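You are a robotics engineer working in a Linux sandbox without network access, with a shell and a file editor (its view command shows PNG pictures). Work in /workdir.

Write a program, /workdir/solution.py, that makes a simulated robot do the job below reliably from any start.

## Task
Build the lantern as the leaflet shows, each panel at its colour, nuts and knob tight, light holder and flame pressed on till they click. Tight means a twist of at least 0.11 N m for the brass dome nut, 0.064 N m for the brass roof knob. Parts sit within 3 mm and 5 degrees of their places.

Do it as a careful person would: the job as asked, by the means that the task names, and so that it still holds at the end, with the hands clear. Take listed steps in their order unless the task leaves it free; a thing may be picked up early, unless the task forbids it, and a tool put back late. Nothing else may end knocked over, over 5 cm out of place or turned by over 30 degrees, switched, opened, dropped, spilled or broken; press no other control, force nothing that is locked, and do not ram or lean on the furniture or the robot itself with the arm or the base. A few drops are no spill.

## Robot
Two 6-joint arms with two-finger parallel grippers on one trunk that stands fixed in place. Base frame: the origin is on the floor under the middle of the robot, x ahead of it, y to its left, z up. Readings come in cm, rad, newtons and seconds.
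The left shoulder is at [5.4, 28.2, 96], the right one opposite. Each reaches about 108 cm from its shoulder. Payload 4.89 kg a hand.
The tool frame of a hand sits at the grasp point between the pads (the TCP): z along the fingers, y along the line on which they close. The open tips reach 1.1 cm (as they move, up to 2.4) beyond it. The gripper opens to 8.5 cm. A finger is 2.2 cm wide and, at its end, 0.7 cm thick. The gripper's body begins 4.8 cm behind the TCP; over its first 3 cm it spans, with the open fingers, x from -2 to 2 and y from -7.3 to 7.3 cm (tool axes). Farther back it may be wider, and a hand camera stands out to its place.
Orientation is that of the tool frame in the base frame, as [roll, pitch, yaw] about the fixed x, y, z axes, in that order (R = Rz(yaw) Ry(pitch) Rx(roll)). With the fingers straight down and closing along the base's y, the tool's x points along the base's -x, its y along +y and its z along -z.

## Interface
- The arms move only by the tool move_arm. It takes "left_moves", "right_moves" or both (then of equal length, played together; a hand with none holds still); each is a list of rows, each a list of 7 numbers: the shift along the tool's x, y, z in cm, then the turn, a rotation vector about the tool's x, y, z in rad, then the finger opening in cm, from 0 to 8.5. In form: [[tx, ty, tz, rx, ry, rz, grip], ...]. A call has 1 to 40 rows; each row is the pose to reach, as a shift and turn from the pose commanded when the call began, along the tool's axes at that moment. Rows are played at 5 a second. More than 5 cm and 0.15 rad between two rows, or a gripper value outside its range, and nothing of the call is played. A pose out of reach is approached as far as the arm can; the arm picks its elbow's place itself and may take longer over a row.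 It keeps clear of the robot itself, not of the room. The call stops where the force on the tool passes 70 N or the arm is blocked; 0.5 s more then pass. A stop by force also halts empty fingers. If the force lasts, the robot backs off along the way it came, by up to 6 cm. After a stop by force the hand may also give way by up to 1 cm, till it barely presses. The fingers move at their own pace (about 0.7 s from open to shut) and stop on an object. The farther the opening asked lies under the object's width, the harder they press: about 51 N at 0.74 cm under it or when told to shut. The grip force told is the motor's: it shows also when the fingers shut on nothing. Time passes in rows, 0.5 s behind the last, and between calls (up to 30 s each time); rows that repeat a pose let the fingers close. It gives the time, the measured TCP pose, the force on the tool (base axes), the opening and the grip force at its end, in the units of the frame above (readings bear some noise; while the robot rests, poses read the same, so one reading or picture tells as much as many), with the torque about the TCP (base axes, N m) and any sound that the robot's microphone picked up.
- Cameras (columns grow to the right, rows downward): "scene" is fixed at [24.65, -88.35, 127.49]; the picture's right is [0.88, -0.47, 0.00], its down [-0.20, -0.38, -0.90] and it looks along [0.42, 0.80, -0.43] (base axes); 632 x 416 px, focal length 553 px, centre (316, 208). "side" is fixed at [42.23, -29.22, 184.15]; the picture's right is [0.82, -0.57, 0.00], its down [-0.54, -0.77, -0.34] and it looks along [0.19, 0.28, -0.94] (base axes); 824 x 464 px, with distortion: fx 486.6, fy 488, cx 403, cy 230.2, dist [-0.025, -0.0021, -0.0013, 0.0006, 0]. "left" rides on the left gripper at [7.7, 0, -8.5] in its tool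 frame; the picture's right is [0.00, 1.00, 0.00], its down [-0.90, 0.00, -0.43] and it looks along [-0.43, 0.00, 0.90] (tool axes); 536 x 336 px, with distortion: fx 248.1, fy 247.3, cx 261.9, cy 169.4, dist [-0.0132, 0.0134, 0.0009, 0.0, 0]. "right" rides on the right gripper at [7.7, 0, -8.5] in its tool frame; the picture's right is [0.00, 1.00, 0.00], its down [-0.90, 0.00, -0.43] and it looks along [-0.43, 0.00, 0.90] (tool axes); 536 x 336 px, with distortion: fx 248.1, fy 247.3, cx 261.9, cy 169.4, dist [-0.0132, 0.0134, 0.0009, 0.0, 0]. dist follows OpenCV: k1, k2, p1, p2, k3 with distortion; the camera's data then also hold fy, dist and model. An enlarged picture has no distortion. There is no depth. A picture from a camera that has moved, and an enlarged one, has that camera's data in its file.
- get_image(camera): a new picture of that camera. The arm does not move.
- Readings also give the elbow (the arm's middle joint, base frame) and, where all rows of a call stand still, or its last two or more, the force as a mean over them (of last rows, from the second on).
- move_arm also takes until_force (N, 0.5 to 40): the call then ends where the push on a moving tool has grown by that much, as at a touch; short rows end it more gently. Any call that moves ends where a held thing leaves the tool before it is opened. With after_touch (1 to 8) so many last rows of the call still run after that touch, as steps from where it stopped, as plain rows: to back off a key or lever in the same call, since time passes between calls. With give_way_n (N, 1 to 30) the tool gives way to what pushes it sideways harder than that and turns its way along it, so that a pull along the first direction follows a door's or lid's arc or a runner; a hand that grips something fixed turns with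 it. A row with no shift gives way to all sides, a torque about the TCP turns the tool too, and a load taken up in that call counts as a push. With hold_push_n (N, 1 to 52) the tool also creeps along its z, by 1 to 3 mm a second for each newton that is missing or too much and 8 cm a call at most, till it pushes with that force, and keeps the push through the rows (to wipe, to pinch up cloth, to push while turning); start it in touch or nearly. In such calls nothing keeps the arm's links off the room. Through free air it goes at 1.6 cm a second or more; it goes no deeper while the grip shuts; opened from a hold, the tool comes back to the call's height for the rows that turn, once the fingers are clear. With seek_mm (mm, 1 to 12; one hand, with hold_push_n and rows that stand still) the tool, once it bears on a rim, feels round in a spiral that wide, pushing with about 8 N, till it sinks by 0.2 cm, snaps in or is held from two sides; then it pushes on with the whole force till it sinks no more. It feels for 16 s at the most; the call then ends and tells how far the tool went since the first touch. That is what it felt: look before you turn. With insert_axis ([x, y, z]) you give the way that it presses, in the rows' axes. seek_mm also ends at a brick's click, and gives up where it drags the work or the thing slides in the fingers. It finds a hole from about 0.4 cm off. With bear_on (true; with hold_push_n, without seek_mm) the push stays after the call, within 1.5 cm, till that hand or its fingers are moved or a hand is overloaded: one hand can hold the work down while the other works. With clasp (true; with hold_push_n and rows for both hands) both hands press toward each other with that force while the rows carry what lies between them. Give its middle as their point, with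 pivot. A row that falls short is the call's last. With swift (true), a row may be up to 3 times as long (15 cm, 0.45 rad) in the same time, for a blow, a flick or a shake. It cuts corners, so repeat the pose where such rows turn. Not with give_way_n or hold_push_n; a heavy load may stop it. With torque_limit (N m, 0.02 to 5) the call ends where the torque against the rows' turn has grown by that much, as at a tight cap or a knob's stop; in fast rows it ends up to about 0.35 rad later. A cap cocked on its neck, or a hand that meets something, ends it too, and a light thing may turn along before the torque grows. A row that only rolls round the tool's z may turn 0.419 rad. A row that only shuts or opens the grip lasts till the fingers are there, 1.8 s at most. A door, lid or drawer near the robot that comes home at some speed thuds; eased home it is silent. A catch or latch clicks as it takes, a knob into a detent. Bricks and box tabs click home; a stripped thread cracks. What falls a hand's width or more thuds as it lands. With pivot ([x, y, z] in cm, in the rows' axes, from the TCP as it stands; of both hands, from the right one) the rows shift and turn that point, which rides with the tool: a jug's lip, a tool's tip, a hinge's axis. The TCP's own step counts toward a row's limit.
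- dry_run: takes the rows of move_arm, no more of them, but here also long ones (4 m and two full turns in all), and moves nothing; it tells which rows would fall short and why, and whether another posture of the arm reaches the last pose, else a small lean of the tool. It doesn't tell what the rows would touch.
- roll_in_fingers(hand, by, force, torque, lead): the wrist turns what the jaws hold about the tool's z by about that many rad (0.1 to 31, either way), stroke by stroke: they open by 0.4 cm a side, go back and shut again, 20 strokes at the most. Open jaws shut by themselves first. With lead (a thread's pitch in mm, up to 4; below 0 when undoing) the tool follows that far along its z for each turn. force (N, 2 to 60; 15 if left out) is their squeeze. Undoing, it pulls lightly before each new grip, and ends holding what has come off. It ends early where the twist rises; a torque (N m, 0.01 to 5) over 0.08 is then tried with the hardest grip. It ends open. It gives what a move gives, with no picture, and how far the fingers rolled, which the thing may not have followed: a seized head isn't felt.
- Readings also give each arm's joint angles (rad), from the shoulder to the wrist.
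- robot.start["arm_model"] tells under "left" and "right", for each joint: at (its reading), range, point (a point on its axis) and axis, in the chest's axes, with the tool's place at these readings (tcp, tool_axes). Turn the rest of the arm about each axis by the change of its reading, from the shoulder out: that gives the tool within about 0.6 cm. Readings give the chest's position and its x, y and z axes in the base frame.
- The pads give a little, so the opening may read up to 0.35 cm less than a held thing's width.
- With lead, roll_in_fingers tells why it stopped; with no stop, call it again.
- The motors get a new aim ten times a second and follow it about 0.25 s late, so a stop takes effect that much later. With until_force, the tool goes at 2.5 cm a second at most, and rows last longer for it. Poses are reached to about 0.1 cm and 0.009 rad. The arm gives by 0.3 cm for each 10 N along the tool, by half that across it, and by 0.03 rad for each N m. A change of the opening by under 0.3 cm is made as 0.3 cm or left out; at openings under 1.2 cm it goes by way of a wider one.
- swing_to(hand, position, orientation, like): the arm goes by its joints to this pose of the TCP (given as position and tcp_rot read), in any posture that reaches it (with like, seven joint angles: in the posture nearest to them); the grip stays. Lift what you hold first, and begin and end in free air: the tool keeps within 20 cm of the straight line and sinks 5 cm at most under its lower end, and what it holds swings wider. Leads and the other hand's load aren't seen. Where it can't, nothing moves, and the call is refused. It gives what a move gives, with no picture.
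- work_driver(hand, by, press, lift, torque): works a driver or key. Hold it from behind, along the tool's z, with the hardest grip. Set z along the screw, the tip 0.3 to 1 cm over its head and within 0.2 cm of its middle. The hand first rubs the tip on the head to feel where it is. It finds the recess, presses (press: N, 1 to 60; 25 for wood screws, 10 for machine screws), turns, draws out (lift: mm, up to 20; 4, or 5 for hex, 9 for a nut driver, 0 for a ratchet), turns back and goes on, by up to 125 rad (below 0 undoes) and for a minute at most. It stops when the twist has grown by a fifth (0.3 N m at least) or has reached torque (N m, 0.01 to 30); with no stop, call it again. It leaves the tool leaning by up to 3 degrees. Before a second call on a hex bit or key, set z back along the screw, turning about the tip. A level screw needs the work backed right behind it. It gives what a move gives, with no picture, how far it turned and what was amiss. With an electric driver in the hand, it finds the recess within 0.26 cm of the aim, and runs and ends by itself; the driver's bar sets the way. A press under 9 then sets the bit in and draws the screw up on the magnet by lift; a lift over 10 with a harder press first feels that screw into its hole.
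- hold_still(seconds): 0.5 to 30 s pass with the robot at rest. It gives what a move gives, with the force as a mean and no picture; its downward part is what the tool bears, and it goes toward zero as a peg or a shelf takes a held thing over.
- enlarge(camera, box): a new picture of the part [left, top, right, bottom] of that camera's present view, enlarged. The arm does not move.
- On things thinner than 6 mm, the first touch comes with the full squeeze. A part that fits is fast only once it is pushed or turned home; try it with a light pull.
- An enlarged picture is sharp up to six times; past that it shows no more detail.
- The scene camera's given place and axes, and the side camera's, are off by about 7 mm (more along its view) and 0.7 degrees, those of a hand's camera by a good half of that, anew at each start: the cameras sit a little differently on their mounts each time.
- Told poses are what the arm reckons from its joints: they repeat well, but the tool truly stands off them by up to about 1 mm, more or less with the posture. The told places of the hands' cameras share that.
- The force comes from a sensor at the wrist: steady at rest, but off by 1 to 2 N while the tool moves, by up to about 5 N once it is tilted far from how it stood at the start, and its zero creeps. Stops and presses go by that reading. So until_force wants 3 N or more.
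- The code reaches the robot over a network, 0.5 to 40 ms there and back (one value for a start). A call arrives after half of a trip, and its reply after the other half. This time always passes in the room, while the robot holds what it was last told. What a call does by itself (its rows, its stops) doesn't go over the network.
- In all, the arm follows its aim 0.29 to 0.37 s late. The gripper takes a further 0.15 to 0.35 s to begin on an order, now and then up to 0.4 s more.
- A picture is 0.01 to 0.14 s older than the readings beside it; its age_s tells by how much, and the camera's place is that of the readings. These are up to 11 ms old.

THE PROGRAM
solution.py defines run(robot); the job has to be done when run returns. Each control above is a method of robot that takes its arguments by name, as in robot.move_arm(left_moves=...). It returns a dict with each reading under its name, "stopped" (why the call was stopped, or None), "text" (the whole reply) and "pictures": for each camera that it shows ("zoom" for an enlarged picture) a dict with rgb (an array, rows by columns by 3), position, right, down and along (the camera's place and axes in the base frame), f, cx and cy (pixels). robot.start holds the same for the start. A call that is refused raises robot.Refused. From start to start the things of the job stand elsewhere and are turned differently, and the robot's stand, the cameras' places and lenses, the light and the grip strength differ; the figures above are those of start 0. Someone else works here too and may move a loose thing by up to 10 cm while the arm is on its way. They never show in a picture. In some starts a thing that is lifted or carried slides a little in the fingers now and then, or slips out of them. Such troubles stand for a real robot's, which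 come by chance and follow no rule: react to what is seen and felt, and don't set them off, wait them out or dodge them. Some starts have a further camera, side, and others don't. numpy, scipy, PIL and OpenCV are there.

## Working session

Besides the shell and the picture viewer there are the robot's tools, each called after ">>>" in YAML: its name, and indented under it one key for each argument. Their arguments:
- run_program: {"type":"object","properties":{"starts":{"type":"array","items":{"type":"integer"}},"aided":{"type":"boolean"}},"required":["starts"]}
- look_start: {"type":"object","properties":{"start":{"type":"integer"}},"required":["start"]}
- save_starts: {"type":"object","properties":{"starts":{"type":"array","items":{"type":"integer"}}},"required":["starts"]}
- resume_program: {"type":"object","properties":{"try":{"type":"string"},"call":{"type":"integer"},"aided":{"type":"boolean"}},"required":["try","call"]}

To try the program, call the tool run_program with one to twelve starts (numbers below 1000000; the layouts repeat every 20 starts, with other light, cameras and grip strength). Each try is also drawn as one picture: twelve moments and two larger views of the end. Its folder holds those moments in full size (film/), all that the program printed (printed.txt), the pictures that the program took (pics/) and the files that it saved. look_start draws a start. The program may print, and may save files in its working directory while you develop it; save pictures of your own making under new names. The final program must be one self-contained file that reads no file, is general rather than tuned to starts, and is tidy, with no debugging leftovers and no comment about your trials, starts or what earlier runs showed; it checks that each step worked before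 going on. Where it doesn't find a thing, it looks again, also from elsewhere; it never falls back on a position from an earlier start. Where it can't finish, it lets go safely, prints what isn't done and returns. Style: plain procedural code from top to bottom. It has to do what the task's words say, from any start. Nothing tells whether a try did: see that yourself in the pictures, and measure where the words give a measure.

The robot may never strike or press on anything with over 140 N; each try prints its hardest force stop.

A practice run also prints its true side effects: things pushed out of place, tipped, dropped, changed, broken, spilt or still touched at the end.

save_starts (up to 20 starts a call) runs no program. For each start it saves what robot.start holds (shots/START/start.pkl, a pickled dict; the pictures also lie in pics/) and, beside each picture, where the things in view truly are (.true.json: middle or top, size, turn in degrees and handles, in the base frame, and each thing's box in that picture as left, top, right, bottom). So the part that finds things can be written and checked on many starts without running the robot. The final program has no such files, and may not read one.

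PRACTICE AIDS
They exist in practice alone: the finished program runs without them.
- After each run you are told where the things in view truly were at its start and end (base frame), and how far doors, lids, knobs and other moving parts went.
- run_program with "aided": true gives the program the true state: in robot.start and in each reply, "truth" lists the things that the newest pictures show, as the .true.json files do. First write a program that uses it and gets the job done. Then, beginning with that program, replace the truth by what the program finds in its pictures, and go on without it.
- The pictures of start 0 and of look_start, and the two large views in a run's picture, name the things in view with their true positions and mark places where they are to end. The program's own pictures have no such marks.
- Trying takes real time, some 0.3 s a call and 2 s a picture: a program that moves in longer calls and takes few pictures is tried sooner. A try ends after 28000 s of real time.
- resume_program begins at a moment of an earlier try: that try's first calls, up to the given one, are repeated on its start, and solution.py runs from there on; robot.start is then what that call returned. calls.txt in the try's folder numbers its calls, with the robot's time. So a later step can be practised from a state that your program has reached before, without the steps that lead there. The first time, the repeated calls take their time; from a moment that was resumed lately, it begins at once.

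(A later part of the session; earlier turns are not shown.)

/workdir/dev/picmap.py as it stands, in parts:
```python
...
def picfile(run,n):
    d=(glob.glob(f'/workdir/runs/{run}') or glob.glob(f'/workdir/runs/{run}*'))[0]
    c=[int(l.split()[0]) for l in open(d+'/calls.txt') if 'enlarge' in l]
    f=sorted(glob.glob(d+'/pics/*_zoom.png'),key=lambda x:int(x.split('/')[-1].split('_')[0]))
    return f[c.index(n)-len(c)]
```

```bash
cd /workdir && cat dev/x7.py; for k in 72 73 74 75 76 77 78 79 80 81 82 83; do echo "$k dropped $(grep -c DROPPED runs/029_start$k/log.txt) recovered $(grep -c RECOVERED runs/029_start$k/log.txt) gaveup $(grep -c 'GAVE UP' runs/029_start$k/log.txt)"; done
```

```text
NAMES='prep holder near light flame post0 post1 post2 post3 blue yellow pink green square frame nut0 nut1 nut2 nut3 roof knob'.split()
def job(first,last='knob',skip=(),most=900):
    for name,(_,step,*a) in list(zip(NAMES,JOB))[NAMES.index(first):NAMES.index(last)+1]:
        if name in skip: continue
        CAP[1]=S['now']['time']+most
        try: persist(globals()[step.__name__],*a)
        except (Trouble,StepUp) as e:
            print('GAVE UP',name,e); L('GAVE UP',name,e); CAP[1]=S['now']['time']+300
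            if name in('prep','post0','post1','post2','post3','frame'): break
            if name=='holder': skip=(*skip,'near','light','flame')
            if name=='light': skip=(*skip,'flame')
            if name=='roof': skip=(*skip,'knob')
            try: persist(stand_clear)
            except (Trouble,StepUp): break
        checkpoint(name)
    CAP[1]=1e9
    persist(stand_clear)
PAR={'txt':None}; RND=random.Random(0)
_straddle=straddle
def straddle(hand,kind,T):
    global PUSH
    z=apply(S['aim',hand],np.concatenate(hand_boxes(8.5)[:2]))[:,2].min(); PUSH=18 if z<74.4 else RND.choice((12,18,28))
    r=_straddle(hand,kind,T); G=tcp(hand)
    PAR['txt']='TRIAL edge %s push %d z0 %.2f slope %.3f along %.0f | w %.2f tips %s'%('table' if z<74.4 else 'tray',PUSH,z,np.arccos(abs(T[2,0])),apply(inv(T),G[:3,3])[2]-6,opening(hand),apply(G,[(0,s*4.3,1.06) for s in(1,-1)])[:,2])
    look(hand,apply(tcp(hand),(0,0,1)),6)
    return r
_scoop=scoop
def scoop(hand,kind,T,G):
    global set_fingers
    sf=set_fingers; PAR['txt']='TRIAL scoop %s t %.2f slope %.2f hi %.1f gap %.1f'%(hand[0],np.arccos(-G[2,2]),np.arccos(abs(T[2,0])),apply(T,corners_of(kind))[:,2].max()-.3,opening(hand))
    def sf1(h,w):
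        M=tcp(h); e=min(apply(inv(M)@T,filled([corners_of(kind)])),key=lambda p:p[2]+9*(abs(p[0])>1.1))
        PAR['txt']+=' d %.1f tipz %.2f F%s'%(tip_reach(opening(h))-e[2],apply(M,np.concatenate(hand_boxes(opening(h))[:2]))[:,2].min(),force(h).round(0))
        look(h,apply(M,(0,0,2)),4); sf(h,w); PAR['txt']+=' | shut %.2f F%s'%(opening(h),force(h).round(0))
    set_fingers=sf1
    try: r=_scoop(hand,kind,T,G)
    finally: set_fingers=sf
    PAR['txt']+=' | up %.2f'%opening(hand); look(hand)
    return r
_take=take
def take(kind,*a):
    PAR.update(txt=None)
    try: _take(kind,*a)
    except Trouble as e:
        if PAR['txt']: L(PAR['txt'],'=> FAIL',e)
        raise
    if PAR['txt']: L(PAR['txt'],'=> OK w %.2f'%opening(carrier()))
_strip2=by_strip
def by_strip(kind,P,views):
    if carrier():
        h=carrier(); T=tcp(h)@S['held',h][1]; L('  OFFBY',tcp(h)[:3,:3].T@(middle(kind,P)-middle(kind,T)),'rot',tcp(h)[:3,:3].T@rotvec(P[:3,:3]@T[:3,:3].T))
    return _strip2(kind,P,views)
_rock=rock_off
def rock_off(hand):
    L('rock_off w %.2f'%opening(hand),force(hand))
    try: _rock(hand)
    finally: L('ROCKED w %.2f'%opening(hand),force(hand),force(OTHER[hand]),'taker w %.2f'%opening(OTHER[hand]))
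def drop(colour):
    hand=carrier(); H=S['held',hand][1]; tall=obstacles()
    for _ in range(300):
        p=S['leaflet']+(RND.uniform(-24,-7),RND.uniform(12,41),0); p[2]=TRAY+5.3
        P=frame(p,(S['aim',hand]@H)[:3,:3]); P=frame(p,rz(RND.uniform(-1.2,1.2))@flatten(P)[:3,:3]@rot([0,RND.choice((-.12,.12)),0]))
        G=P@inv(H)
        if reachable(hand,G,raised(G,8),spare=1.) and clearance(hand,G,3,tall)>2 and box_gap(corners_of(colour)[None],apply(inv(P),tall))>2: break
    else: raise Trouble('no drop place')
    travel(hand,G); part_with(hand); set_fingers(hand,2.0); L('DROPPED',colour,p)
def trial(colour,goals,D):
    if not D:
        if not carrier(): fetch(colour,goals)
        drop(colour); D.append(1); raise Trouble('dropped')
    fetch(colour,goals)
    L('RECOVERED',colour,'attempt',S['attempt'])
def main(robot):
    begin(robot); RND.seed(int(np.asarray(robot.start['pictures']['scene']['rgb'],float).sum()))
    CAP[0]=2300
    job('prep','post3',skip=('light','flame'),most=350)
    for colour in ('blue','yellow','pink','green'):
        a=SIDES[colour]; goals=all_round(on_base(POST_TOP+.4,5*level(a),a),2)
        for n in range(6):
            CAP[1]=S['now']['time']+400
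            try: persist(trial,colour,goals,[])
            except (Trouble,StepUp) as e:
                L('GAVE UP',colour,e); CAP[1]=S['now']['time']+200
                try: persist(stand_clear)
                except (Trouble,StepUp): return
                break
        else:
            CAP[1]=S['now']['time']+300
            try: persist(put_panel,colour)
            except (Trouble,StepUp): pass
72 dropped 7 recovered 5 gaveup 1
73 dropped 9 recovered 8 gaveup 0
74 dropped 6 recovered 3 gaveup 3
75 dropped 8 recovered 5 gaveup 2
76 dropped 7 recovered 3 gaveup 3
77 dropped 8 recovered 6 gaveup 2
78 dropped 8 recovered 7 gaveup 1
79 dropped 7 recovered 3 gaveup 3
80 dropped 9 recovered 7 gaveup 1
81 dropped 7 recovered 4 gaveup 4
82 dropped 9 recovered 8 gaveup 0
83 dropped 8 recovered 6 gaveup 1
```

```bash
cd /workdir && for k in 72 73 74 75 76 77 78 79 80 81 82 83; do echo "== $k"; grep -n -E "DROPPED|GAVE UP" runs/029_start$k/log.txt | grep -B1 "GAVE UP" | grep -v '^--' | cut -c1-150; done; head -c 1500 dev/wrap.py >/dev/null; sed -n 1,12p runs/029_start72/log.txt | cut -c1-160
```

```text
== 72
322: 474  904.3 DROPPED blue [70.5   6.08 79.9 ]
421: 648 1298.3 GAVE UP blue step time
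== 73
== 74
299: 394  775.9 DROPPED blue [78.35  5.56 79.9 ]
428: 567 1168.3 GAVE UP blue step time
444: 589 1211.0 DROPPED yellow [83.41  9.56 79.9 ]
551: 719 1581.4 GAVE UP yellow step time
676: 893 1991.1 GAVE UP pink step time
== 75
385: 537 1085.5 DROPPED blue [70.49 12.77 79.9 ]
534: 718 1479.8 GAVE UP blue step time
550: 736 1516.5 DROPPED yellow [81.85 17.96 79.9 ]
681: 909 1884.9 GAVE UP yellow step time
== 76
259: 345  625.9 DROPPED blue [84.01 18.92 79.9 ]
370: 513  993.9 GAVE UP blue step time
386: 536 1036.7 DROPPED yellow [88.46 25.14 79.9 ]
508: 714 1398.6 GAVE UP yellow step time
524: 737 1442.2 DROPPED pink [83.03  5.72 79.9 ]
647: 916 1810.7 GAVE UP pink step time
== 77
321: 475  916.1 DROPPED blue [70.58 -7.27 79.9 ]
426: 653 1303.2 GAVE UP blue step time
447: 686 1367.6 DROPPED yellow [85.21 11.05 79.9 ]
568: 863 1732.4 GAVE UP yellow step time
== 78
261: 350  667.1 DROPPED blue [71.67  3.36 79.9 ]
359: 533 1059.3 GAVE UP blue step time
== 79
310: 418  727.3 DROPPED blue [80.69  6.53 79.9 ]
415: 560 1050.7 GAVE UP blue step time
431: 584 1093.9 DROPPED yellow [79.47 13.23 79.9 ]
497: 662 1259.6 GAVE UP yellow the hands cannot meet to pass the yellow panel
582: 820 1582.3 DROPPED pink [78.86  1.71 79.9 ]
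733:1022 1975.5 GAVE UP pink step time
== 80
434: 574 1175.6 DROPPED blue [77.82 10.   79.9 ]
530: 755 1574.2 GAVE UP blue step time
== 81
343: 481  884.0 GAVE UP blue no drop place
430: 629 1215.8 DROPPED yellow [79.7   7.51 79.9 ]
497: 709 1391.9 GAVE UP yellow the hands cannot meet to pass the yellow panel
519: 741 1455.0 DROPPED pink [91.33 22.6  79.9 ]
586: 818 1620.3 GAVE UP pink the hands cannot meet to pass the pink panel
689: 994 2015.8 DROPPED green [80.62  3.05 79.9 ]
756:1067 2175.2 GAVE UP green the hands cannot meet to pass the green panel
== 82
== 83
230: 292  527.6 DROPPED blue [65.18 -7.23 79.9 ]
363: 462  892.1 GAVE UP blue step time
   0    0.0 get_bearings
   0    0.0 calibrate right base
   3    4.6   detect base z74.3 0.60(77,-16)
  15   40.3   fit #1 base n6 sh 0.83 [-0.24, 0.02, -0.5, 0.0, -0.0, 0.0, 0.01, -0.29, -0.23, -0.08]
  15   40.3   -> calibrate [ 76.76 -16.44  74.07] yaw -4.3 tilt 0.0
  17   43.7   detect roof z74.3 0.77(79,-51) 0.72(81,-36) 0.43(63,-31) 0.42(80,-47) 0.41(110,-34)
  17   43.7 calibrate left post
  20   49.1   detect post z74.3 0.77(74,13) 0.75(65,14) 0.68(73,6) 0.65(64,7) 0.51(53,-11)
  32   66.2   fit #2 post n6 sh 0.77 [0.26, -0.19, 0.81, -0.0, 0.0, 0.0, -0.12, 0.39, 0.0, -0.15]
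  32   66.2   -> calibrate [73.79 13.45 74.67] yaw -8.4 tilt 0.0
  34   68.2   detect post z74.3 0.75(74,13) 0.74(66,14) 0.69(74,6) 0.69(64,7) 0.53(53,-10)
  34   68.2   detect blue z74.3 0.71(85,21)
```

```bash
cd /workdir && cat lg.py; cat src/steps.py | sed -n '/^def persist/,$p'
```

```text
"""lg.py RUN [from to] [pattern]: condensed log"""
import sys,glob,re
for d in sorted(glob.glob('/workdir/runs/'+sys.argv[1]+'*'),key=lambda d:int(d.split('start')[-1])):
    if '_' in sys.argv[1] and not d.endswith(sys.argv[1]): continue
    try: L=open(d+'/log.txt').read().split('\n')
    except: continue
    if len(sys.argv)>3:
        for l in L:
            m=re.match(r' *(\d+) +[\d.]+ ',l)
            if m and int(sys.argv[2])<=int(m[1])<=int(sys.argv[3]) and (re.search(sys.argv[4],l) if len(sys.argv)>4 else not re.search(r' fit #|check_hold (right|left)$| (hover|sight|enter|seat|seems_unmoved|press|find_lantern)$| is_there \w+$',l)):
                l=re.sub(r' +',' ',l).replace("{'until_force': ",'{u').replace('stopped in row ','s').replace('[ ','[').replace(' ]',']')
                print(l[:230])
    else:
        ck=[l for l in L if 'CHECKPOINT' in l]
        print(d.split('/')[-1],'last:',re.sub(' +',' ',ck[-1]) if ck else None)
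        seen=set()
        for l in L:
            if '!!' in l or 'Error' in l or 'GAVE' in l:
                k=(l.split()[0],l.split('!!')[-1].split(' ',2)[-1])
                if k not in seen: seen.add(k); print('    ',re.sub(' +',' ',l)[:150])
def persist(step, *arguments):
    """Does a step. When it goes wrong, the hands back off and it begins again from where things now are."""
    S.update(last=None, failed=[], clicked=False)
    troubles = []
    while len(troubles) < 16 and sum('not to be found' in trouble for trouble in troubles) < 2:
        S['attempt'] = len(troubles)
        try:
            if troubles:
                back_off()
            return step(*arguments)
        except (Trouble, S['robot'].Refused) as trouble:
            troubles.append(str(trouble))
    raise Trouble(troubles[-1])


def get_bearings():
    S['base'] = calibrate('right', 'base')
    S['leaflet'] = S['base'][:3, 3] + (14.5, 0, 0)
    take_stock(survey(*lookouts('roof')[0]), ['roof'])
    calibrate('left', 'post', S['base'][2, 3] + TRAY - TABLE)
    take_stock(survey(*lookouts('post')[0]), ['post', *SIDES])


def stand_clear():
    """Puts down whatever a hand still holds, and takes both hands away from the lantern."""
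    if carrier() and S['width', carrier()] > 7:
        hand_over(carrier(), [])
    if carrier():
        set_down(carrier())
    park('left')
    park('right')


JOB = [('finding the base', get_bearings), ('light holder', put_holder), ('drawing the base near', draw_near),
       ('tea light', put_light), ('flame', put_flame),
       *[('post', put_post, a) for a in (-QUARTER, np.pi, 0.0, QUARTER)],
       *[(colour + ' panel', put_panel, colour) for colour in ('blue', 'yellow', 'pink', 'green')],
       ('squaring the posts', square_posts), ('top frame', put_frame),
       *[('nut', put_nut, CORNERS[k]) for k in (0, 3, 1, 2)], ('roof', put_roof), ('knob', put_knob)]


def run(robot):
    begin(robot)
    for number, (_, step, *arguments) in enumerate(JOB):
        try:
            persist(step, *arguments)
        except Trouble as trouble:
            print('Stopped: %s. Not done: %s.' % (trouble, ', '.join(name for name, *_ in JOB[number:])))
            break
    else:
        print('The lantern is built.')
    try:
        persist(stand_clear)
    except Trouble as trouble:
        print('The hands could not be taken away: %s.' % trouble)
```

```bash
cd /workdir && P='!!|TRIAL|OFFBY|grip |drag|ROCK|rock_off|examine ->|-> examine|-> locate|DROPPED|GAVE|hand_over|set_down'; python3 lg.py 029_start72 474 700 "$P" | cut -c1-190; echo; python3 lg.py 029_start81 400 760 "$P" | cut -c1-190
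```

```text
 474 904.3 DROPPED blue [70.5 6.08 79.9]
 490 938.9 grip left [70.62 6.34 78.15] z [0.56 0.31 -0.76] x [-0.48 0.87 -0.] w 1.800996097043544 3.200996097043544
 503 971.7 TRIAL scoop l t 0.70 slope 0.19 hi 76.9 gap 3.2 d 2.8 tipz 74.41 F[-3. -2. -3.] | shut 1.24 F[-5. -2. 3.] | up 0.28 => OK w 0.28
 503 971.7 hand_over left False
 517 1004.8 OFFBY [0.16 0.16 1.38] rot [-0. -0.01 -0.]
 523 1021.5 hand_over right False
 535 1046.3 OFFBY [0.32 0.08 0.19] rot [-0.01 0. 0.]
 537 1050.1 hand_over right False
 551 1081.0 OFFBY [-0.41 -0.14 -0.19] rot [0.01 -0. -0.01]
 553 1085.0 hand_over right False
 567 1115.5 OFFBY [-0.08 -0.02 0.14] rot [0.01 0. -0.02]
 569 1119.3 hand_over right False
 583 1150.0 OFFBY [0.11 0.01 -0.14] rot [-0. -0. 0.02]
 585 1153.8 hand_over right False
 596 1179.9 OFFBY [-0.44 0.23 -0.21] rot [0. 0.02 -0.]
 600 1186.5 hand_over right False
 613 1217.2 OFFBY [0.43 -0.27 0.23] rot [-0. -0.02 0.]
 615 1221.0 hand_over right False
 626 1247.0 OFFBY [-0.38 0.23 -0.24] rot [0.01 0.02 -0.]
 628 1250.8 hand_over right False
 642 1283.1 OFFBY [0.3 -0.22 0.16] rot [-0. -0.02 0.]
 644 1286.9 hand_over right False
 648 1298.3 GAVE UP blue step time
 648 1298.3 set_down right
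 667 1334.5 grip left [78.57 22.68 85.04] z [-0.04 -0.29 -0.96] x [-0.12 -0.95 0.3] w 0.3 1.7
 678 1358.1 DROPPED yellow [74.66 0.83 79.9]
 696 1403.4 grip left [67.3 3.53 77.45] z [0.01 -0.39 -0.92] x [-1. -0.04 -0.] w 1.9808500727650402 3.38085007276504

 400 743.2 OFFBY [-0.46 -0.25 -0.26] rot [-0.02 -0.01 0.01]
 402 747.2 hand_over right True
 417 778.6 OFFBY [-0.16 0.01 0.39] rot [0.02 0.01 -0.02]
 419 782.6 hand_over right True
 435 815.5 OFFBY [0.24 -0.07 -0.38] rot [-0.03 -0.01 0.02]
 437 819.5 hand_over right True
 449 846.5 OFFBY [-0.21 0.2 -0.29] rot [0.02 0.03 -0.01]
 481 884.0 GAVE UP blue no drop place
 481 884.0 set_down right
 502 925.7 grip left [87.92 20.37 84.69] z [-0. -0.56 -0.83] x [-0. -0.83 0.56] w 0.3 1.7
 514 951.5 DROPPED yellow [88.97 12.84 79.9]
 535 1002.0 grip left [91.25 16.43 77.76] z [0.24 -0.31 -0.92] x [-0.8 -0.6 0.] w 3.6308382895104434 4.330838289510443
 548 1032.5 TRIAL scoop l t 0.40 slope 0.14 hi 76.9 gap 4.4 d 2.1 tipz 74.47 F[-1. 1. 1.] | shut 1.92 F[-4. 1. 13.] | up 0.29 => OK w 0.29
 548 1032.5 hand_over left False
 557 1053.3 OFFBY [0.31 -0.23 0.95] rot [-0.01 0.01 -0.]
 569 1079.0 DROPPED yellow [79.1 10.13 79.9]
 592 1129.0 grip left [84.53 7.58 77.75] z [-0.26 -0.29 -0.92] x [0.73 -0.68 -0.] w 3.414384391688895 4.114384391688895
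 607 1166.2 TRIAL scoop l t 0.40 slope 0.17 hi 77.0 gap 4.1 d 2.0 tipz 74.46 F[-2. 1. 1.] | shut 2.09 F[1. 4. 12.] | up 0.29 => OK w 0.29
 607 1166.2 hand_over left False
 618 1190.3 OFFBY [-0.39 0.22 1.1] rot [0.01 0.06 -0.]
 629 1215.8 DROPPED yellow [79.7 7.51 79.9]
 651 1264.6 grip left [78.78 5.23 77.96] z [0.03 -0.39 -0.92] x [-1. -0.07 -0.] w 2.8606663201796962 4.260666320179697
 667 1300.7 TRIAL scoop l t 0.40 slope 0.24 hi 77.1 gap 4.3 d 2.5 tipz 74.57 F[-1. 2. 1.] | shut 1.63 F[-3. 3. 8.] | up 0.29 => OK w 0.29
 667 1300.7 hand_over left False
 667 1300.7 !! hand_over the hands cannot meet to pass the yellow panel
 670 1308.1 hand_over left False
 670 1308.1 !! hand_over the hands cannot meet to pass the yellow panel
 673 1314.4 hand_over left True
 673 1314.4 !! hand_over the hands cannot meet to pass the yellow panel
 676 1321.0 hand_over left False
 676 1321.0 !! hand_over the hands cannot meet to pass the yellow panel
 679 1327.5 hand_over left False
 679 1327.5 !! hand_over the hands cannot meet to pass the yellow panel
 682 1334.0 hand_over left True
 682 1334.0 !! hand_over the hands cannot meet to pass the yellow panel
 685 1340.5 hand_over left False
 685 1340.5 !! hand_over the hands cannot meet to pass the yellow panel
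 688 1347.0 hand_over left False
 688 1347.0 !! hand_over the hands cannot meet to pass the yellow panel
 691 1353.3 hand_over left True
 691 1353.3 !! hand_over the hands cannot meet to pass the yellow panel
 694 1359.6 hand_over left False
 694 1359.6 !! hand_over the hands cannot meet to pass the yellow panel
 697 1366.1 hand_over left False
 697 1366.1 !! hand_over the hands cannot meet to pass the yellow panel
 700 1372.7 hand_over left True
 700 1372.7 !! hand_over the hands cannot meet to pass the yellow panel
 703 1378.9 hand_over left False
 703 1378.9 !! hand_over the hands cannot meet to pass the yellow panel
 706 1385.4 hand_over left False
 706 1385.4 !! hand_over the hands cannot meet to pass the yellow panel
 709 1391.9 hand_over left True
 709 1391.9 !! hand_over the hands cannot meet to pass the yellow panel
 709 1391.9 GAVE UP yellow the hands cannot meet to pass the yellow panel
 709 1391.9 set_down left
 730 1430.8 grip left [80.71 20.78 84.87] z [0.01 -0.3 -0.96] x [0.02 -0.96 0.3] w 0.3 1.7
 741 1455.0 DROPPED pink [91.33 22.6 79.9]
```

```bash
cd /workdir && python3 lg.py 029_start72 503 570 "." | grep -v "fit #" | cut -c1-200; sed -n '/^def by_strip/,/^def /p' src/*.py; sed -n '/^def put_panel/,/^def /p' src/steps.py
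```

```text
 503 971.7 move l {u25.0} [74.45 8.56 89.7] F [-2.3 -1.9 -3.5] w 0.28 | 
 503 971.7 TRIAL scoop l t 0.70 slope 0.19 hi 76.9 gap 3.2 d 2.8 tipz 74.41 F[-3. -2. -3.] | shut 1.24 F[-5. -2. 3.] | up 0.28 => OK w 0.28
 503 971.7 hand_over left False
 503 971.7 meeting [70.07 -3.26 95.16] takes [-0.55 0.55 -0.62] gives [0.48 -0.8 -0.35] tips [-0. 2.01 5.5] views 2
 517 1004.8 meas #186 blue n3 sh 0.85 [65.4 2.65 93.81] yaw 35.2 tilt 110.6 
 517 1004.8 meas #187 blue n3 sh 0.97 [65.95 1.69 93.4] yaw 35.3 tilt 110.7 
 517 1004.8 meas #188 blue n3 sh 0.52 [65.92 2.32 92.18] yaw 35.8 tilt 110.3 
 517 1004.8 meas #189 blue n3 sh 0.40 [65.29 2.47 90.96] yaw 33.2 tilt 111.7 
 517 1004.8 OFFBY [0.16 0.16 1.38] rot [-0. -0.01 -0.]
 517 1004.8 strip by_strip kept up -0.35
 519 1010.4 move r {u4.0} [70.7 -4.45 94.82] F [-2.3 -4.7 0.2] w 2.36 | 
 523 1021.5 hand_over right False
 523 1021.5 meeting [72.22 0.9 95.99] takes [-0. -0.56 -0.83] gives [0.5 0.7 -0.51] tips [0. 1.5 3.59] views 2
 535 1046.3 meas #190 blue n3 sh 0.66 [74.09 3.36 94.64] yaw -26.2 tilt 117.2 
 535 1046.3 meas #191 blue n3 sh 0.63 [73.78 3.18 94.15] yaw -24.5 tilt 116.6 
 535 1046.3 meas #192 blue n3 sh 0.54 [74.14 3.45 93.44] yaw -24.5 tilt 116.6 
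 535 1046.3 meas #193 blue n3 sh 0.33 [73.9 3.32 91.29] yaw -23.4 tilt 113.4 
 535 1046.3 OFFBY [0.32 0.08 0.19] rot [-0.01 0. 0.]
 535 1046.3 strip by_strip FLIPPED up 0.46
 537 1050.1 hand_over right False
 537 1050.1 meeting [72.29 1.01 95.92] takes [-0. -0.56 -0.83] gives [0.51 0.72 -0.47] tips [-0. 1.5 3.59] views 2
 551 1081.0 meas #194 blue n3 sh 0.89 [70.83 -1.23 97.96] yaw 153.7 tilt 163.0 
 551 1081.0 meas #195 blue n3 sh 0.82 [70.97 -1.29 97.5] yaw 153.5 tilt 163.6 
 551 1081.0 meas #196 blue n3 sh 0.84 [70.94 -1.31 97.5] yaw 153.5 tilt 162.3 
 551 1081.0 meas #197 blue n3 sh 0.42 [69.86 -1.86 94.87] yaw 151.3 tilt 158.2 
 551 1081.0 OFFBY [-0.41 -0.14 -0.19] rot [0.01 -0. -0.01]
 551 1081.0 strip by_strip FLIPPED up 0.96
 553 1085.0 hand_over right False
 553 1085.0 meeting [72.22 0.9 95.99] takes [-0. -0.56 -0.83] gives [0.5 0.7 -0.51] tips [0. 1.5 3.59] views 2
 567 1115.5 meas #198 blue n3 sh 0.63 [73.82 3.21 94.3] yaw -24.5 tilt 116.7 
 567 1115.5 meas #199 blue n3 sh 0.63 [73.85 3.21 94.26] yaw -24.9 tilt 116.2 
 567 1115.5 meas #200 blue n3 sh 0.36 [73.69 3.15 93.47] yaw -25.1 tilt 119.9 
 567 1115.5 meas #201 blue n3 sh 0.32 [73.9 3.32 91.32] yaw -23.7 tilt 113.9 
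 567 1115.5 OFFBY [-0.08 -0.02 0.14] rot [0.01 0. -0.02]
 567 1115.5 strip by_strip FLIPPED up 0.45
 569 1119.3 hand_over right False
 569 1119.3 meeting [72.29 1.01 95.92] takes [-0. -0.56 -0.83] gives [0.49 0.73 -0.47] tips [-0. 1.5 3.59] views 2
def by_strip(colour, T, views):
    """A fallen panel's pose, turned end for end if need be, so that its black strip is at the foot."""
    def evidence(P):
        shades = []
        for view in views:
            facing = unit(eye(view)[:3, 3] - P[:3, 3]) @ P[:3, 0]
            uv, valid = seen(view, apply(P, [[(np.copysign(0.15, facing), y, z) for y in np.arange(-4, 4.1, 0.5)] for z in (0.6, 0.3, -0.3)]))
            shades.append(sample(tints(view) - S['grey', view['camera']], uv)[:, valid.all(0) & (abs(facing) > 0.15)] * (1, 2, 2))
        inner, outer, beyond = np.concatenate(shades, 1)
        step = np.linalg.norm(outer - beyond, axis=1) - np.linalg.norm(outer - inner, axis=1)
        shows = 2 * np.percentile(step, 35) - 0.5 * np.median(inner[:, 0]) if len(step) else 0.5
        return shows + 0.3 * P[2, 2] - 2 * max(0.0, TABLE - 0.1 - lowest(colour, P))

    return max(T, turned_over(colour, T), key=evidence)


def agreement(kind, T, views):
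def put_panel(colour):
    a = SIDES[colour]
    place = on_base(BASE_FLOOR, 5 * level(a), a)
    if not was_left_at(place):
        hands = [carrier()] if carrier() else [hand for hand in ('right', 'left') if posture(hand, down(place[:3, 3] + 20 * UP))[0] > -10]
        goals = {hand: grooves(hand, a) for hand in hands}
        fetch(colour, goals[hands[0]])
        enter(hover(goals.get(carrier()) or grooves(carrier(), a)), 1.2)
        seat(place)
        let_go(carrier())
    elif not is_there(colour, place, 0.6):
        S['last'] = frame(4.5 * level(bearing(place[:3, 0]))) @ place
        raise Trouble('the %s panel is not in its grooves' % colour)
    if abs(press(raised(place, PANEL_HEIGHT), 0.0, (10,), 2)) > 0.33:
        S['last'] = frame(4.5 * level(bearing(place[:3, 0]))) @ place
        raise Trouble('the %s panel does not sit at its place' % colour)
    record(colour, place)


def square_posts():
```

```bash
cd /workdir && sed -n '/^def turned_over/,/^def /p' src/*.py; grep -n "by_strip" dev/wrap.py dev/*.py | head; cat lastex.py | head -30; ls runs/029_start72 | head -8; ls runs/029_start72/pics | wc -l; cat dev/picmap.py
```

```text
def turned_over(kind, T):
    """The pose, end for end, in which the part shows about the same outline as at T."""
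    z = np.concatenate(MODELS[kind][0][1])[:, 2]
    return T @ frame((z.min() + z.max()) * UP, np.diag([1.0, -1.0, -1.0]))


def lying(kind, tilts=(0.0,), turns=16, span=2 * np.pi, spin=0.0):
dev/wrap.py:102:_strip=by_strip
dev/wrap.py:103:def by_strip(c,T,views):
dev/wrap.py:102:_strip=by_strip
dev/wrap.py:103:def by_strip(c,T,views):
dev/x7.py:49:_strip2=by_strip
dev/x7.py:50:def by_strip(kind,P,views):
"""lastex.py RUN_startK:call ... : the pictures of the last examine before that call -> /tmp/a.png"""
import sys,re,cv2,numpy as np,os
exec(open('/workdir/dev/picmap.py').read())
T=[]
for a in sys.argv[1:]:
    run,c=a.split(':'); c=int(c)
    ex=[int(l.split()[0]) for l in open(f'/workdir/runs/{run}/log.txt') if ' examined ' in l and int(l.split()[0])<=c][-1]
    cs=[int(l.split()[0]) for l in open(f'/workdir/runs/{run}/calls.txt') if 'enlarge' in l and int(l.split()[0])<=ex][-int(os.environ.get('N',1)):]
    for n in cs:
        t=cv2.resize(cv2.imread(picfile(run,n)),(430,270)); cv2.putText(t,f'{run[4:]} {n}',(3,16),0,.55,(0,255,255),2); T.append(t)
C=min(3,len(T)); T+=[T[0]*0]*(-len(T)%C)
cv2.imwrite('/tmp/a.png',np.vstack([np.hstack(T[i:i+C]) for i in range(0,len(T),C)]))
calls.txt
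ck_holder.pkl
ck_near.pkl
ck_post0.pkl
ck_post1.pkl
ck_post2.pkl
ck_post3.pkl
ck_prep.pkl
468
import glob
def picfile(run,n):
    d=(glob.glob(f'/workdir/runs/{run}') or glob.glob(f'/workdir/runs/{run}*'))[0]
    c=[int(l.split()[0]) for l in open(d+'/calls.txt') if 'enlarge' in l]
    f=sorted(glob.glob(d+'/pics/*_zoom.png'),key=lambda x:int(x.split('/')[-1].split('_')[0]))
    return f[c.index(n)-len(c)]
```

```bash
cd /workdir && cat > dev/pics.py <<'E'
"""pics.py RUN_startK:from-to ... : the enlarged pictures of those calls -> /tmp/a.png"""
import sys,cv2,numpy as np,os
exec(open('/workdir/dev/picmap.py').read())
T=[]; W=int(os.environ.get('W',430))
for a in sys.argv[1:]:
    run,c=a.split(':'); a,b=map(int,c.split('-'))
    for n in [int(l.split()[0]) for l in open(f'/workdir/runs/{run}/calls.txt') if 'enlarge' in l and a<=int(l.split()[0])<=b]:
        t=cv2.resize(cv2.imread(picfile(run,n)),(W,W*27//43)); cv2.putText(t,f'{run[4:]} {n}',(3,16),0,.55,(0,255,255),2); T.append(t)
C=min(int(os.environ.get('C',3)),len(T)); T+=[T[0]*0]*(-len(T)%C)
cv2.imwrite('/tmp/a.png',np.vstack([np.hstack(T[i:i+C]) for i in range(0,len(T),C)]))
E
python3 dev/pics.py 029_start72:504-551
```

```text
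(no output)
```

View /tmp/a.png

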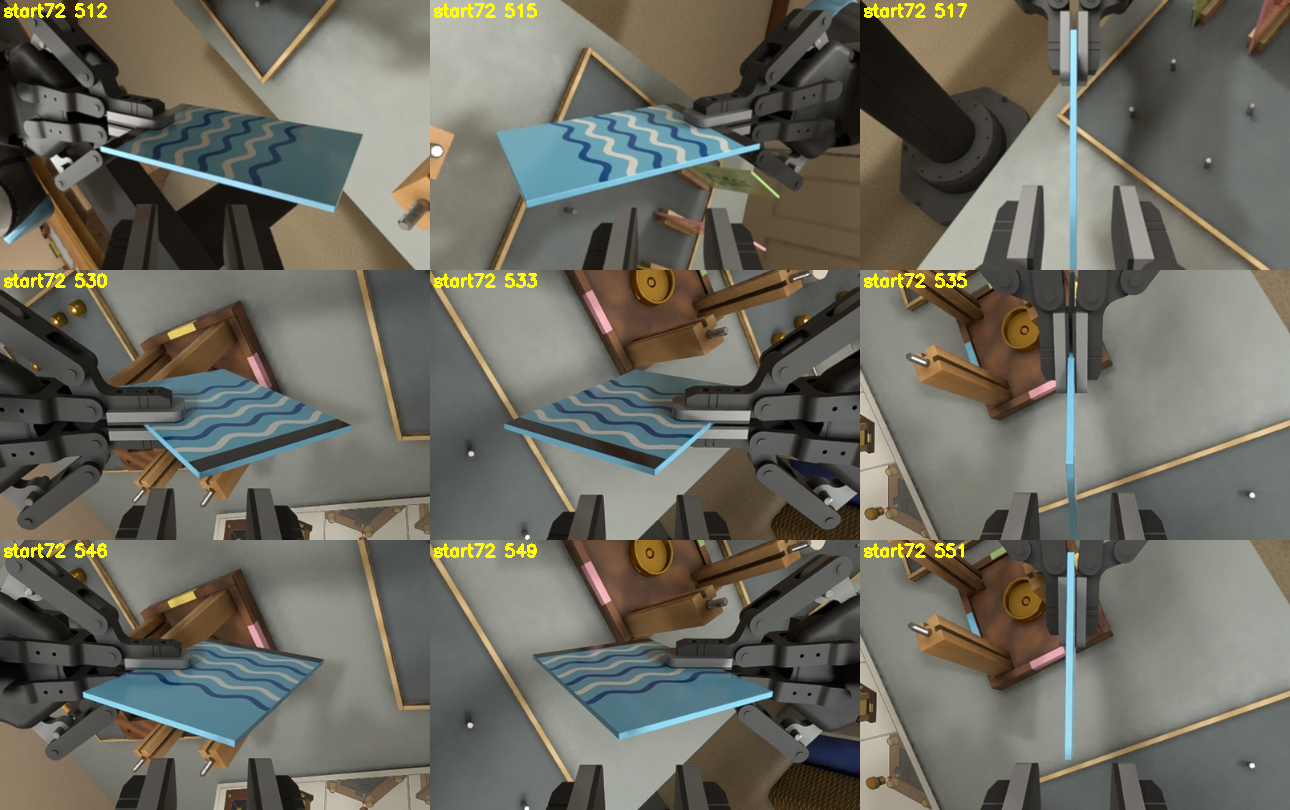

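```bash
cd /workdir && cat dev/lib.py; sed -n 60,110p dev/wrap.py; ls runs/029_start72/ | grep -E "^f19[0-9]"; sed -n '/^def look/,/^def /p;/^def tints/,/^def /p;/^def seen/,/^def /p;/^def table_grey/,/^def /p' src/*.py
```

```text
import json,glob,os,pickle,sys
from scipy.optimize import least_squares
for _f in os.environ.get('PARTS','core motion vision parts detect').split():
    exec(open(f'/workdir/src/{_f}.py').read())
np.set_printoptions(suppress=True,linewidth=180,precision=3)
for c in ('left','right','scene','side'): S['fix',c]=np.eye(4); S['grey',c]=np.float32([4.9,-.04,.01])
exec(open('/workdir/dev/picmap.py').read())
def load(run,n,cam):
    f=picfile(run,n) if run>'006' else glob.glob(f'/workdir/runs/{run}*/pics/{n:03d}_*.png')[0]
    p=json.load(open(f[:-4]+'.json')); p['rgb']=cv2.imread(f)[:,:,::-1].copy()
    return as_view(cam,p)
def draw(view,model,T,up=1):
    im=np.ascontiguousarray(cv2.resize(view['rgb'],None,fx=up,fy=up,interpolation=cv2.INTER_CUBIC).clip(0,255).astype('u1'))
    hands=[apply(inv(T),c) for c in view.get('fingers',[])]
    for name,pieces,covers in model:
        P,N=outline(view,pieces,covers+hands,T)
        for u in (to_pixels(view,apply(T,P))+.5)*up-.5:
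            cv2.circle(im,(int(round(u[0]*16)),int(round(u[1]*16))),10,(0,255,255),-1,cv2.LINE_AA,4)
    return im
def sheet(ims,out='/tmp/a.png',cols=3):
    H=max(i.shape[0] for i in ims);W=max(i.shape[1] for i in ims)
    M=np.zeros((H*((len(ims)+cols-1)//cols),W*cols,3),'u1')
    for k,i in enumerate(ims): M[k//cols*H:k//cols*H+i.shape[0],k%cols*W:k%cols*W+i.shape[1]]=i
    cv2.imwrite(out,M[:,:,::-1])
def geofit(build,g0,views,place,gs,reaches=(.25,.15,.1,.06,.05)):
    """joint fit of geometry and pose: build(g)->model, place(g,view)->T"""
    g=np.array(g0,float); g0=g.copy()
    for reach in reaches:
        obs=[]
        for v in views:
            T=place(g,v)
            for k,(name,pieces,covers) in enumerate(build(g)):
                P,N=outline(v,pieces,covers,T)
                if len(P)<3: continue
                q=apply(T,P);uv=to_pixels(v,q);sc=v['f']/np.median(q[:,2])
                o,s=edge_offsets(v,name,uv,N,max(3,reach*sc)); m=s>0.04
                obs.append((v,k,(uv+N*o[:,None])[m],sc))
        def res(g):
            M=build(g); out=[]
            for v,k,e,sc in obs:
                T=place(g,v); d=[]
                for p in M[k][1]:
                    uv=to_pixels(v,apply(T,p)); pg=uv[hull(uv)]; ed=np.roll(pg,-1,0)-pg
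                    n=np.c_[ed[:,1],-ed[:,0]]/(np.linalg.norm(ed,axis=1)[:,None]+1e-9)
                    d.append((e@n.T-(pg*n).sum(1)).max(1))
                out.append(np.min(d,0)/sc/0.02)
            return np.concatenate(out+[(g-g0)/gs])
        r=least_squares(res,g,loss='cauchy',f_scale=max(.5,reach/.1),diff_step=None,max_nfev=15); g=r.x
    print('inl',np.mean(np.abs(r.fun)<1.25).round(2),'med',(np.median(np.abs(r.fun))*.2).round(3),'mm')
    return g
def views(run,s):
    V=pickle.load(open(glob.glob(f'/workdir/runs/{run}_start{s}/views.pkl')[0],'rb'))
    for k,l in V.items():
        if k!='truth':
            for v in l: v['rgb']=v['rgb'].astype('f4')
    if 'survey' in V: S['grey','right']=table_grey(V['survey']); S['grey','left']=table_grey(V['lsurvey'])
    return V
def true(V,n,k=None):
    l=[frame([*t['centre'][:2],t['foot_top_z'][0]],rz(np.radians(t['yaw']+90))) for t in V['truth'] if n in t['name']]
    return l if k is None else l[k]
def ck(run,name='prep'):
    S.update(pickle.load(open(f'/workdir/runs/{run}/ck_{name}.pkl','rb')))
def lv(run,n,cam='right',w=8.5):
    v=load(run,n,cam); v['tool']=v['told']@inv(S['mount',cam])
    v['fingers']=[apply(inv(eye(v))@v['tool'],p) for p in finger_shapes(w)]; return v
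def crop(im,c,r,out=400):
    return cv2.warpAffine(im,np.array([[out/2/r,0,out/2-c[0]*out/2/r],[0,out/2/r,out/2-c[1]*out/2/r]]),(out,out),flags=cv2.INTER_CUBIC)
    r=_detect(view,kind,*a,**k)
    if r and sys._getframe(2).f_code.co_name!='survey': L('  detect',kind,'z%.1f'%a[1][2],' '.join('%.2f(%.0f,%.0f)%s'%(s,*middle(kind,T)[:2],'t%d'%np.degrees(np.arccos(np.clip(T[2,2],-1,1))) if T[2,2]<.99 else '') for s,T in r[:5]))
    return r
def _traced(n):
    f=globals()[n]
    def g(*a,**k):
        L(n,*[x for x in a if isinstance(x,(str,int))])
        try: r=f(*a,**k)
        except Trouble as e: L('!!',n,e); raise
        if isinstance(r,np.ndarray) and r.shape==(4,4): L('  ->',n,_pose(r))
        elif isinstance(r,(bool,np.bool_,float)): L('  ->',n,round(float(r),2))
        return r
    globals()[n]=g
for _n in list(globals()):
    if _n.startswith('put_') or _n in('calibrate','take','set_down','square_posts','press','free_place','find_lantern','hand_over','draw_near','hover','enter','seat','screw_on','locate','is_there','seems_unmoved','back_off','get_bearings','straddle','bring','nudge','drag'): _traced(_n)
_check=check_hold
def check_hold(hand,*a):
    kind,H=S['held',hand]; n=NF[0]; keep={}
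    global look
    l0=look
    def l1(*a,**k): keep['v']=l0(*a,**k); return keep['v']
    look=l1
    try: return _check(hand,*a)
    except Trouble as e: L('!! check_hold',e); raise
    finally:
        look=l0
        if S['held',hand] and 'v' in keep:
            N=S['held',hand][1]; v=keep['v']; T=inv(eye(v))@v['tool']@N
            sh=_fit(MODELS[kind],lambda x,view:T,[1e-4],[v],(.05,))[1]
            L('  hold #%d'%NF[0],hand[0],kind,'fits',NF[0]-n,'sh %.2f'%sh,'d',apply(N@inv(H),(0,0,1.2))-(0,0,1.2),'rot',rotvec((N@inv(H))[:3,:3]))
            cv2.imwrite('f%03d_hold.jpg'%NF[0],_overlay(v,MODELS[kind],T)[:,:,::-1])
_choose=choose_grip
def choose_grip(kind,*a):
    r=_choose(kind,*a)
    if r is None: L('  grip none'); return r
    G=r[2]; L('  grip',r[0],G[:3,3],'z',G[:3,2],'x',G[:3,0],'w',r[3],r[4]); return r
_meeting=meeting
def meeting(*a):
    r=_meeting(*a); G=r[0]@r[1]; L('  meeting',G[:3,3],'takes',G[:3,2],'gives',(r[0]@inv(S['held',a[0]][1]))[:3,2],'tips',apply(r[1],(0,0,2.36)),'views',len(r[2])); return r
_examine=examine
def examine(kind,*a):
    r=_examine(kind,*a); L('  examined',kind,'q %.2f'%r[0],_pose(r[1])); return r
_strip=by_strip
def by_strip(c,T,views):
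    r=_strip(c,T,views); L('  strip',sys._getframe(1).f_code.co_name,'kept' if r is T else 'FLIPPED','up %.2f'%r[2,2]); return r
_play=play; RES=[]
def play(hand,poses,**o):
    a=S['aim',hand]; r=_play(hand,poses,**o); n=tcp(hand)
    RES.append('%4d %s n%-2d move %s err mm %s rot mrad %s F %s w %.2f %.0fN %s'%(CALLS[0],hand[0],len(poses),poses[-1][:3,3]-a[:3,3],10*(n[:3,3]-poses[-1][:3,3]),(1000*rotvec(n[:3,:3]@poses[-1][:3,:3].T)).round(),force(hand).round(1),opening(hand),S['now'][hand+'_gripper_force'],o or ''))
    return r
import random
f190_blue.jpg
f191_blue.jpg
f192_blue.jpg
f193_blue.jpg
f194_blue.jpg
f195_blue.jpg
f196_blue.jpg
f197_blue.jpg
f198_blue.jpg
f199_blue.jpg
def seen(view, points):
    """Pixels of these points, and which of them are in the picture and not behind a finger."""
    if 'open' not in view:
        view['open'] = 1 - paint(view['rgb'].shape[:2], [to_pixels(view, piece) for piece in view['fingers']])
        view['open'][[0, -1]] = view['open'][:, [0, -1]] = 0
    uv = project(view, points)
    return uv, sample(view['open'], np.clip(uv, -9, 9999))


def ground(centre, half, grain, z):
def table_grey(views):
    """The tints of the bare table, which is the lighter of the common greys in front of the robot."""
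    values = []
    for view in views:
        uv, valid = seen(view, ground((72, view['told'][1, 3]), 16, 0.5, TABLE))
        values.append(sample(tints(view), uv)[valid > 0])
    values = np.concatenate(values)
    tint = np.zeros(2)
    for spread in (0.2, 0.1, 0.06):
        greys = values[np.linalg.norm(values[:, 1:] - tint, axis=1) < spread]
        tint = np.median(greys[:, 1:], 0)
    return np.float32([np.percentile(greys[:, 0], 75), *tint])


def silhouette_scores(view, kind, poses, half):
def lookout(hand, place):
    return within_reach(hand, down(S['leaflet'] * (1, 1, 0) - (14.5, 0, 0) + place))


def lookouts(kind):
def look(hand, target=None, radius=None, past_load=True):
    """A picture from a hand's camera: all of its view, or enlarged to show this radius round the target."""
    lens = S['lens', hand]
    height, width = lens['rgb'].shape[:2]
    window = [0, 0, width, height]
    if target is not None:
        q = apply(inv(tcp(hand) @ S['mount', hand] @ S['fix', hand]), target)
        half = np.clip(radius * lens['f'] / max(q[2], 1.0), height / 12, height / 2) * vec(width / height, 1)
        middle = np.clip(to_pixels(lens, q), half, (width, height) - half)
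        window = [int(round(c)) for c in (*(middle - half), *(middle + half))]
    view = as_view(hand, S['robot'].enlarge(camera=hand, box=window)['pictures']['zoom'])
    view['tool'] = view['told'] @ inv(S['mount', hand])
    hiding = finger_shapes(opening(hand))
    if past_load and S['held', hand]:
        kind, H = S['held', hand]
        hiding += [apply(H, piece) for piece in pieces_of(kind)]
    view['fingers'] = [apply(inv(eye(view)) @ view['tool'], piece) for piece in hiding]
    return view


def eye(view):
def tints(view):
    """Log brightness and two log colour ratios of each pixel."""
    r, g, b = cv2.split(np.log(cv2.GaussianBlur(view['rgb'], (0, 0), 0.8) + 10))
    return cv2.merge([(r + g + b) / 3, r - g, g - b])


def likeness(view, surface):
```

```bash
cd /workdir && python3 -c "
import cv2,numpy as np
I=[cv2.imread(f'runs/029_start72/f{n}_blue.jpg') for n in (190,194)]
print([i.shape for i in I]); W=1290
cv2.imwrite('/tmp/a.png',np.vstack([cv2.resize(i,(W,i.shape[0]*W//i.shape[1])) for i in I]))"; sed -n '/^def measure/,/^def /p' src/vision.py; grep -n "PANEL_HEIGHT" src/parts.py; grep -c "FLIPPED" runs/029_start*/log.txt | tr '\n' ' '
```

```text
[(330, 1608, 3), (330, 1608, 3)]
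8:BASE_FLOOR, ROD_TOP, POST_HEIGHT, PANEL_HEIGHT, STRIP_HEIGHT = 1.8, 15.7, 12.0, 11.9, 0.9
49:    models.update({colour: [(colour, [box(0.15, 4.3, (STRIP_HEIGHT, PANEL_HEIGHT))], [])] for colour in SIDES})
runs/029_start72/log.txt:17 runs/029_start73/log.txt:8 runs/029_start74/log.txt:11 runs/029_start75/log.txt:14 runs/029_start76/log.txt:9 runs/029_start77/log.txt:13 runs/029_start78/log.txt:13 runs/029_start79/log.txt:12 runs/029_start80/log.txt:6 runs/029_start81/log.txt:12 runs/029_start82/log.txt:9 runs/029_start83/log.txt:6 
```

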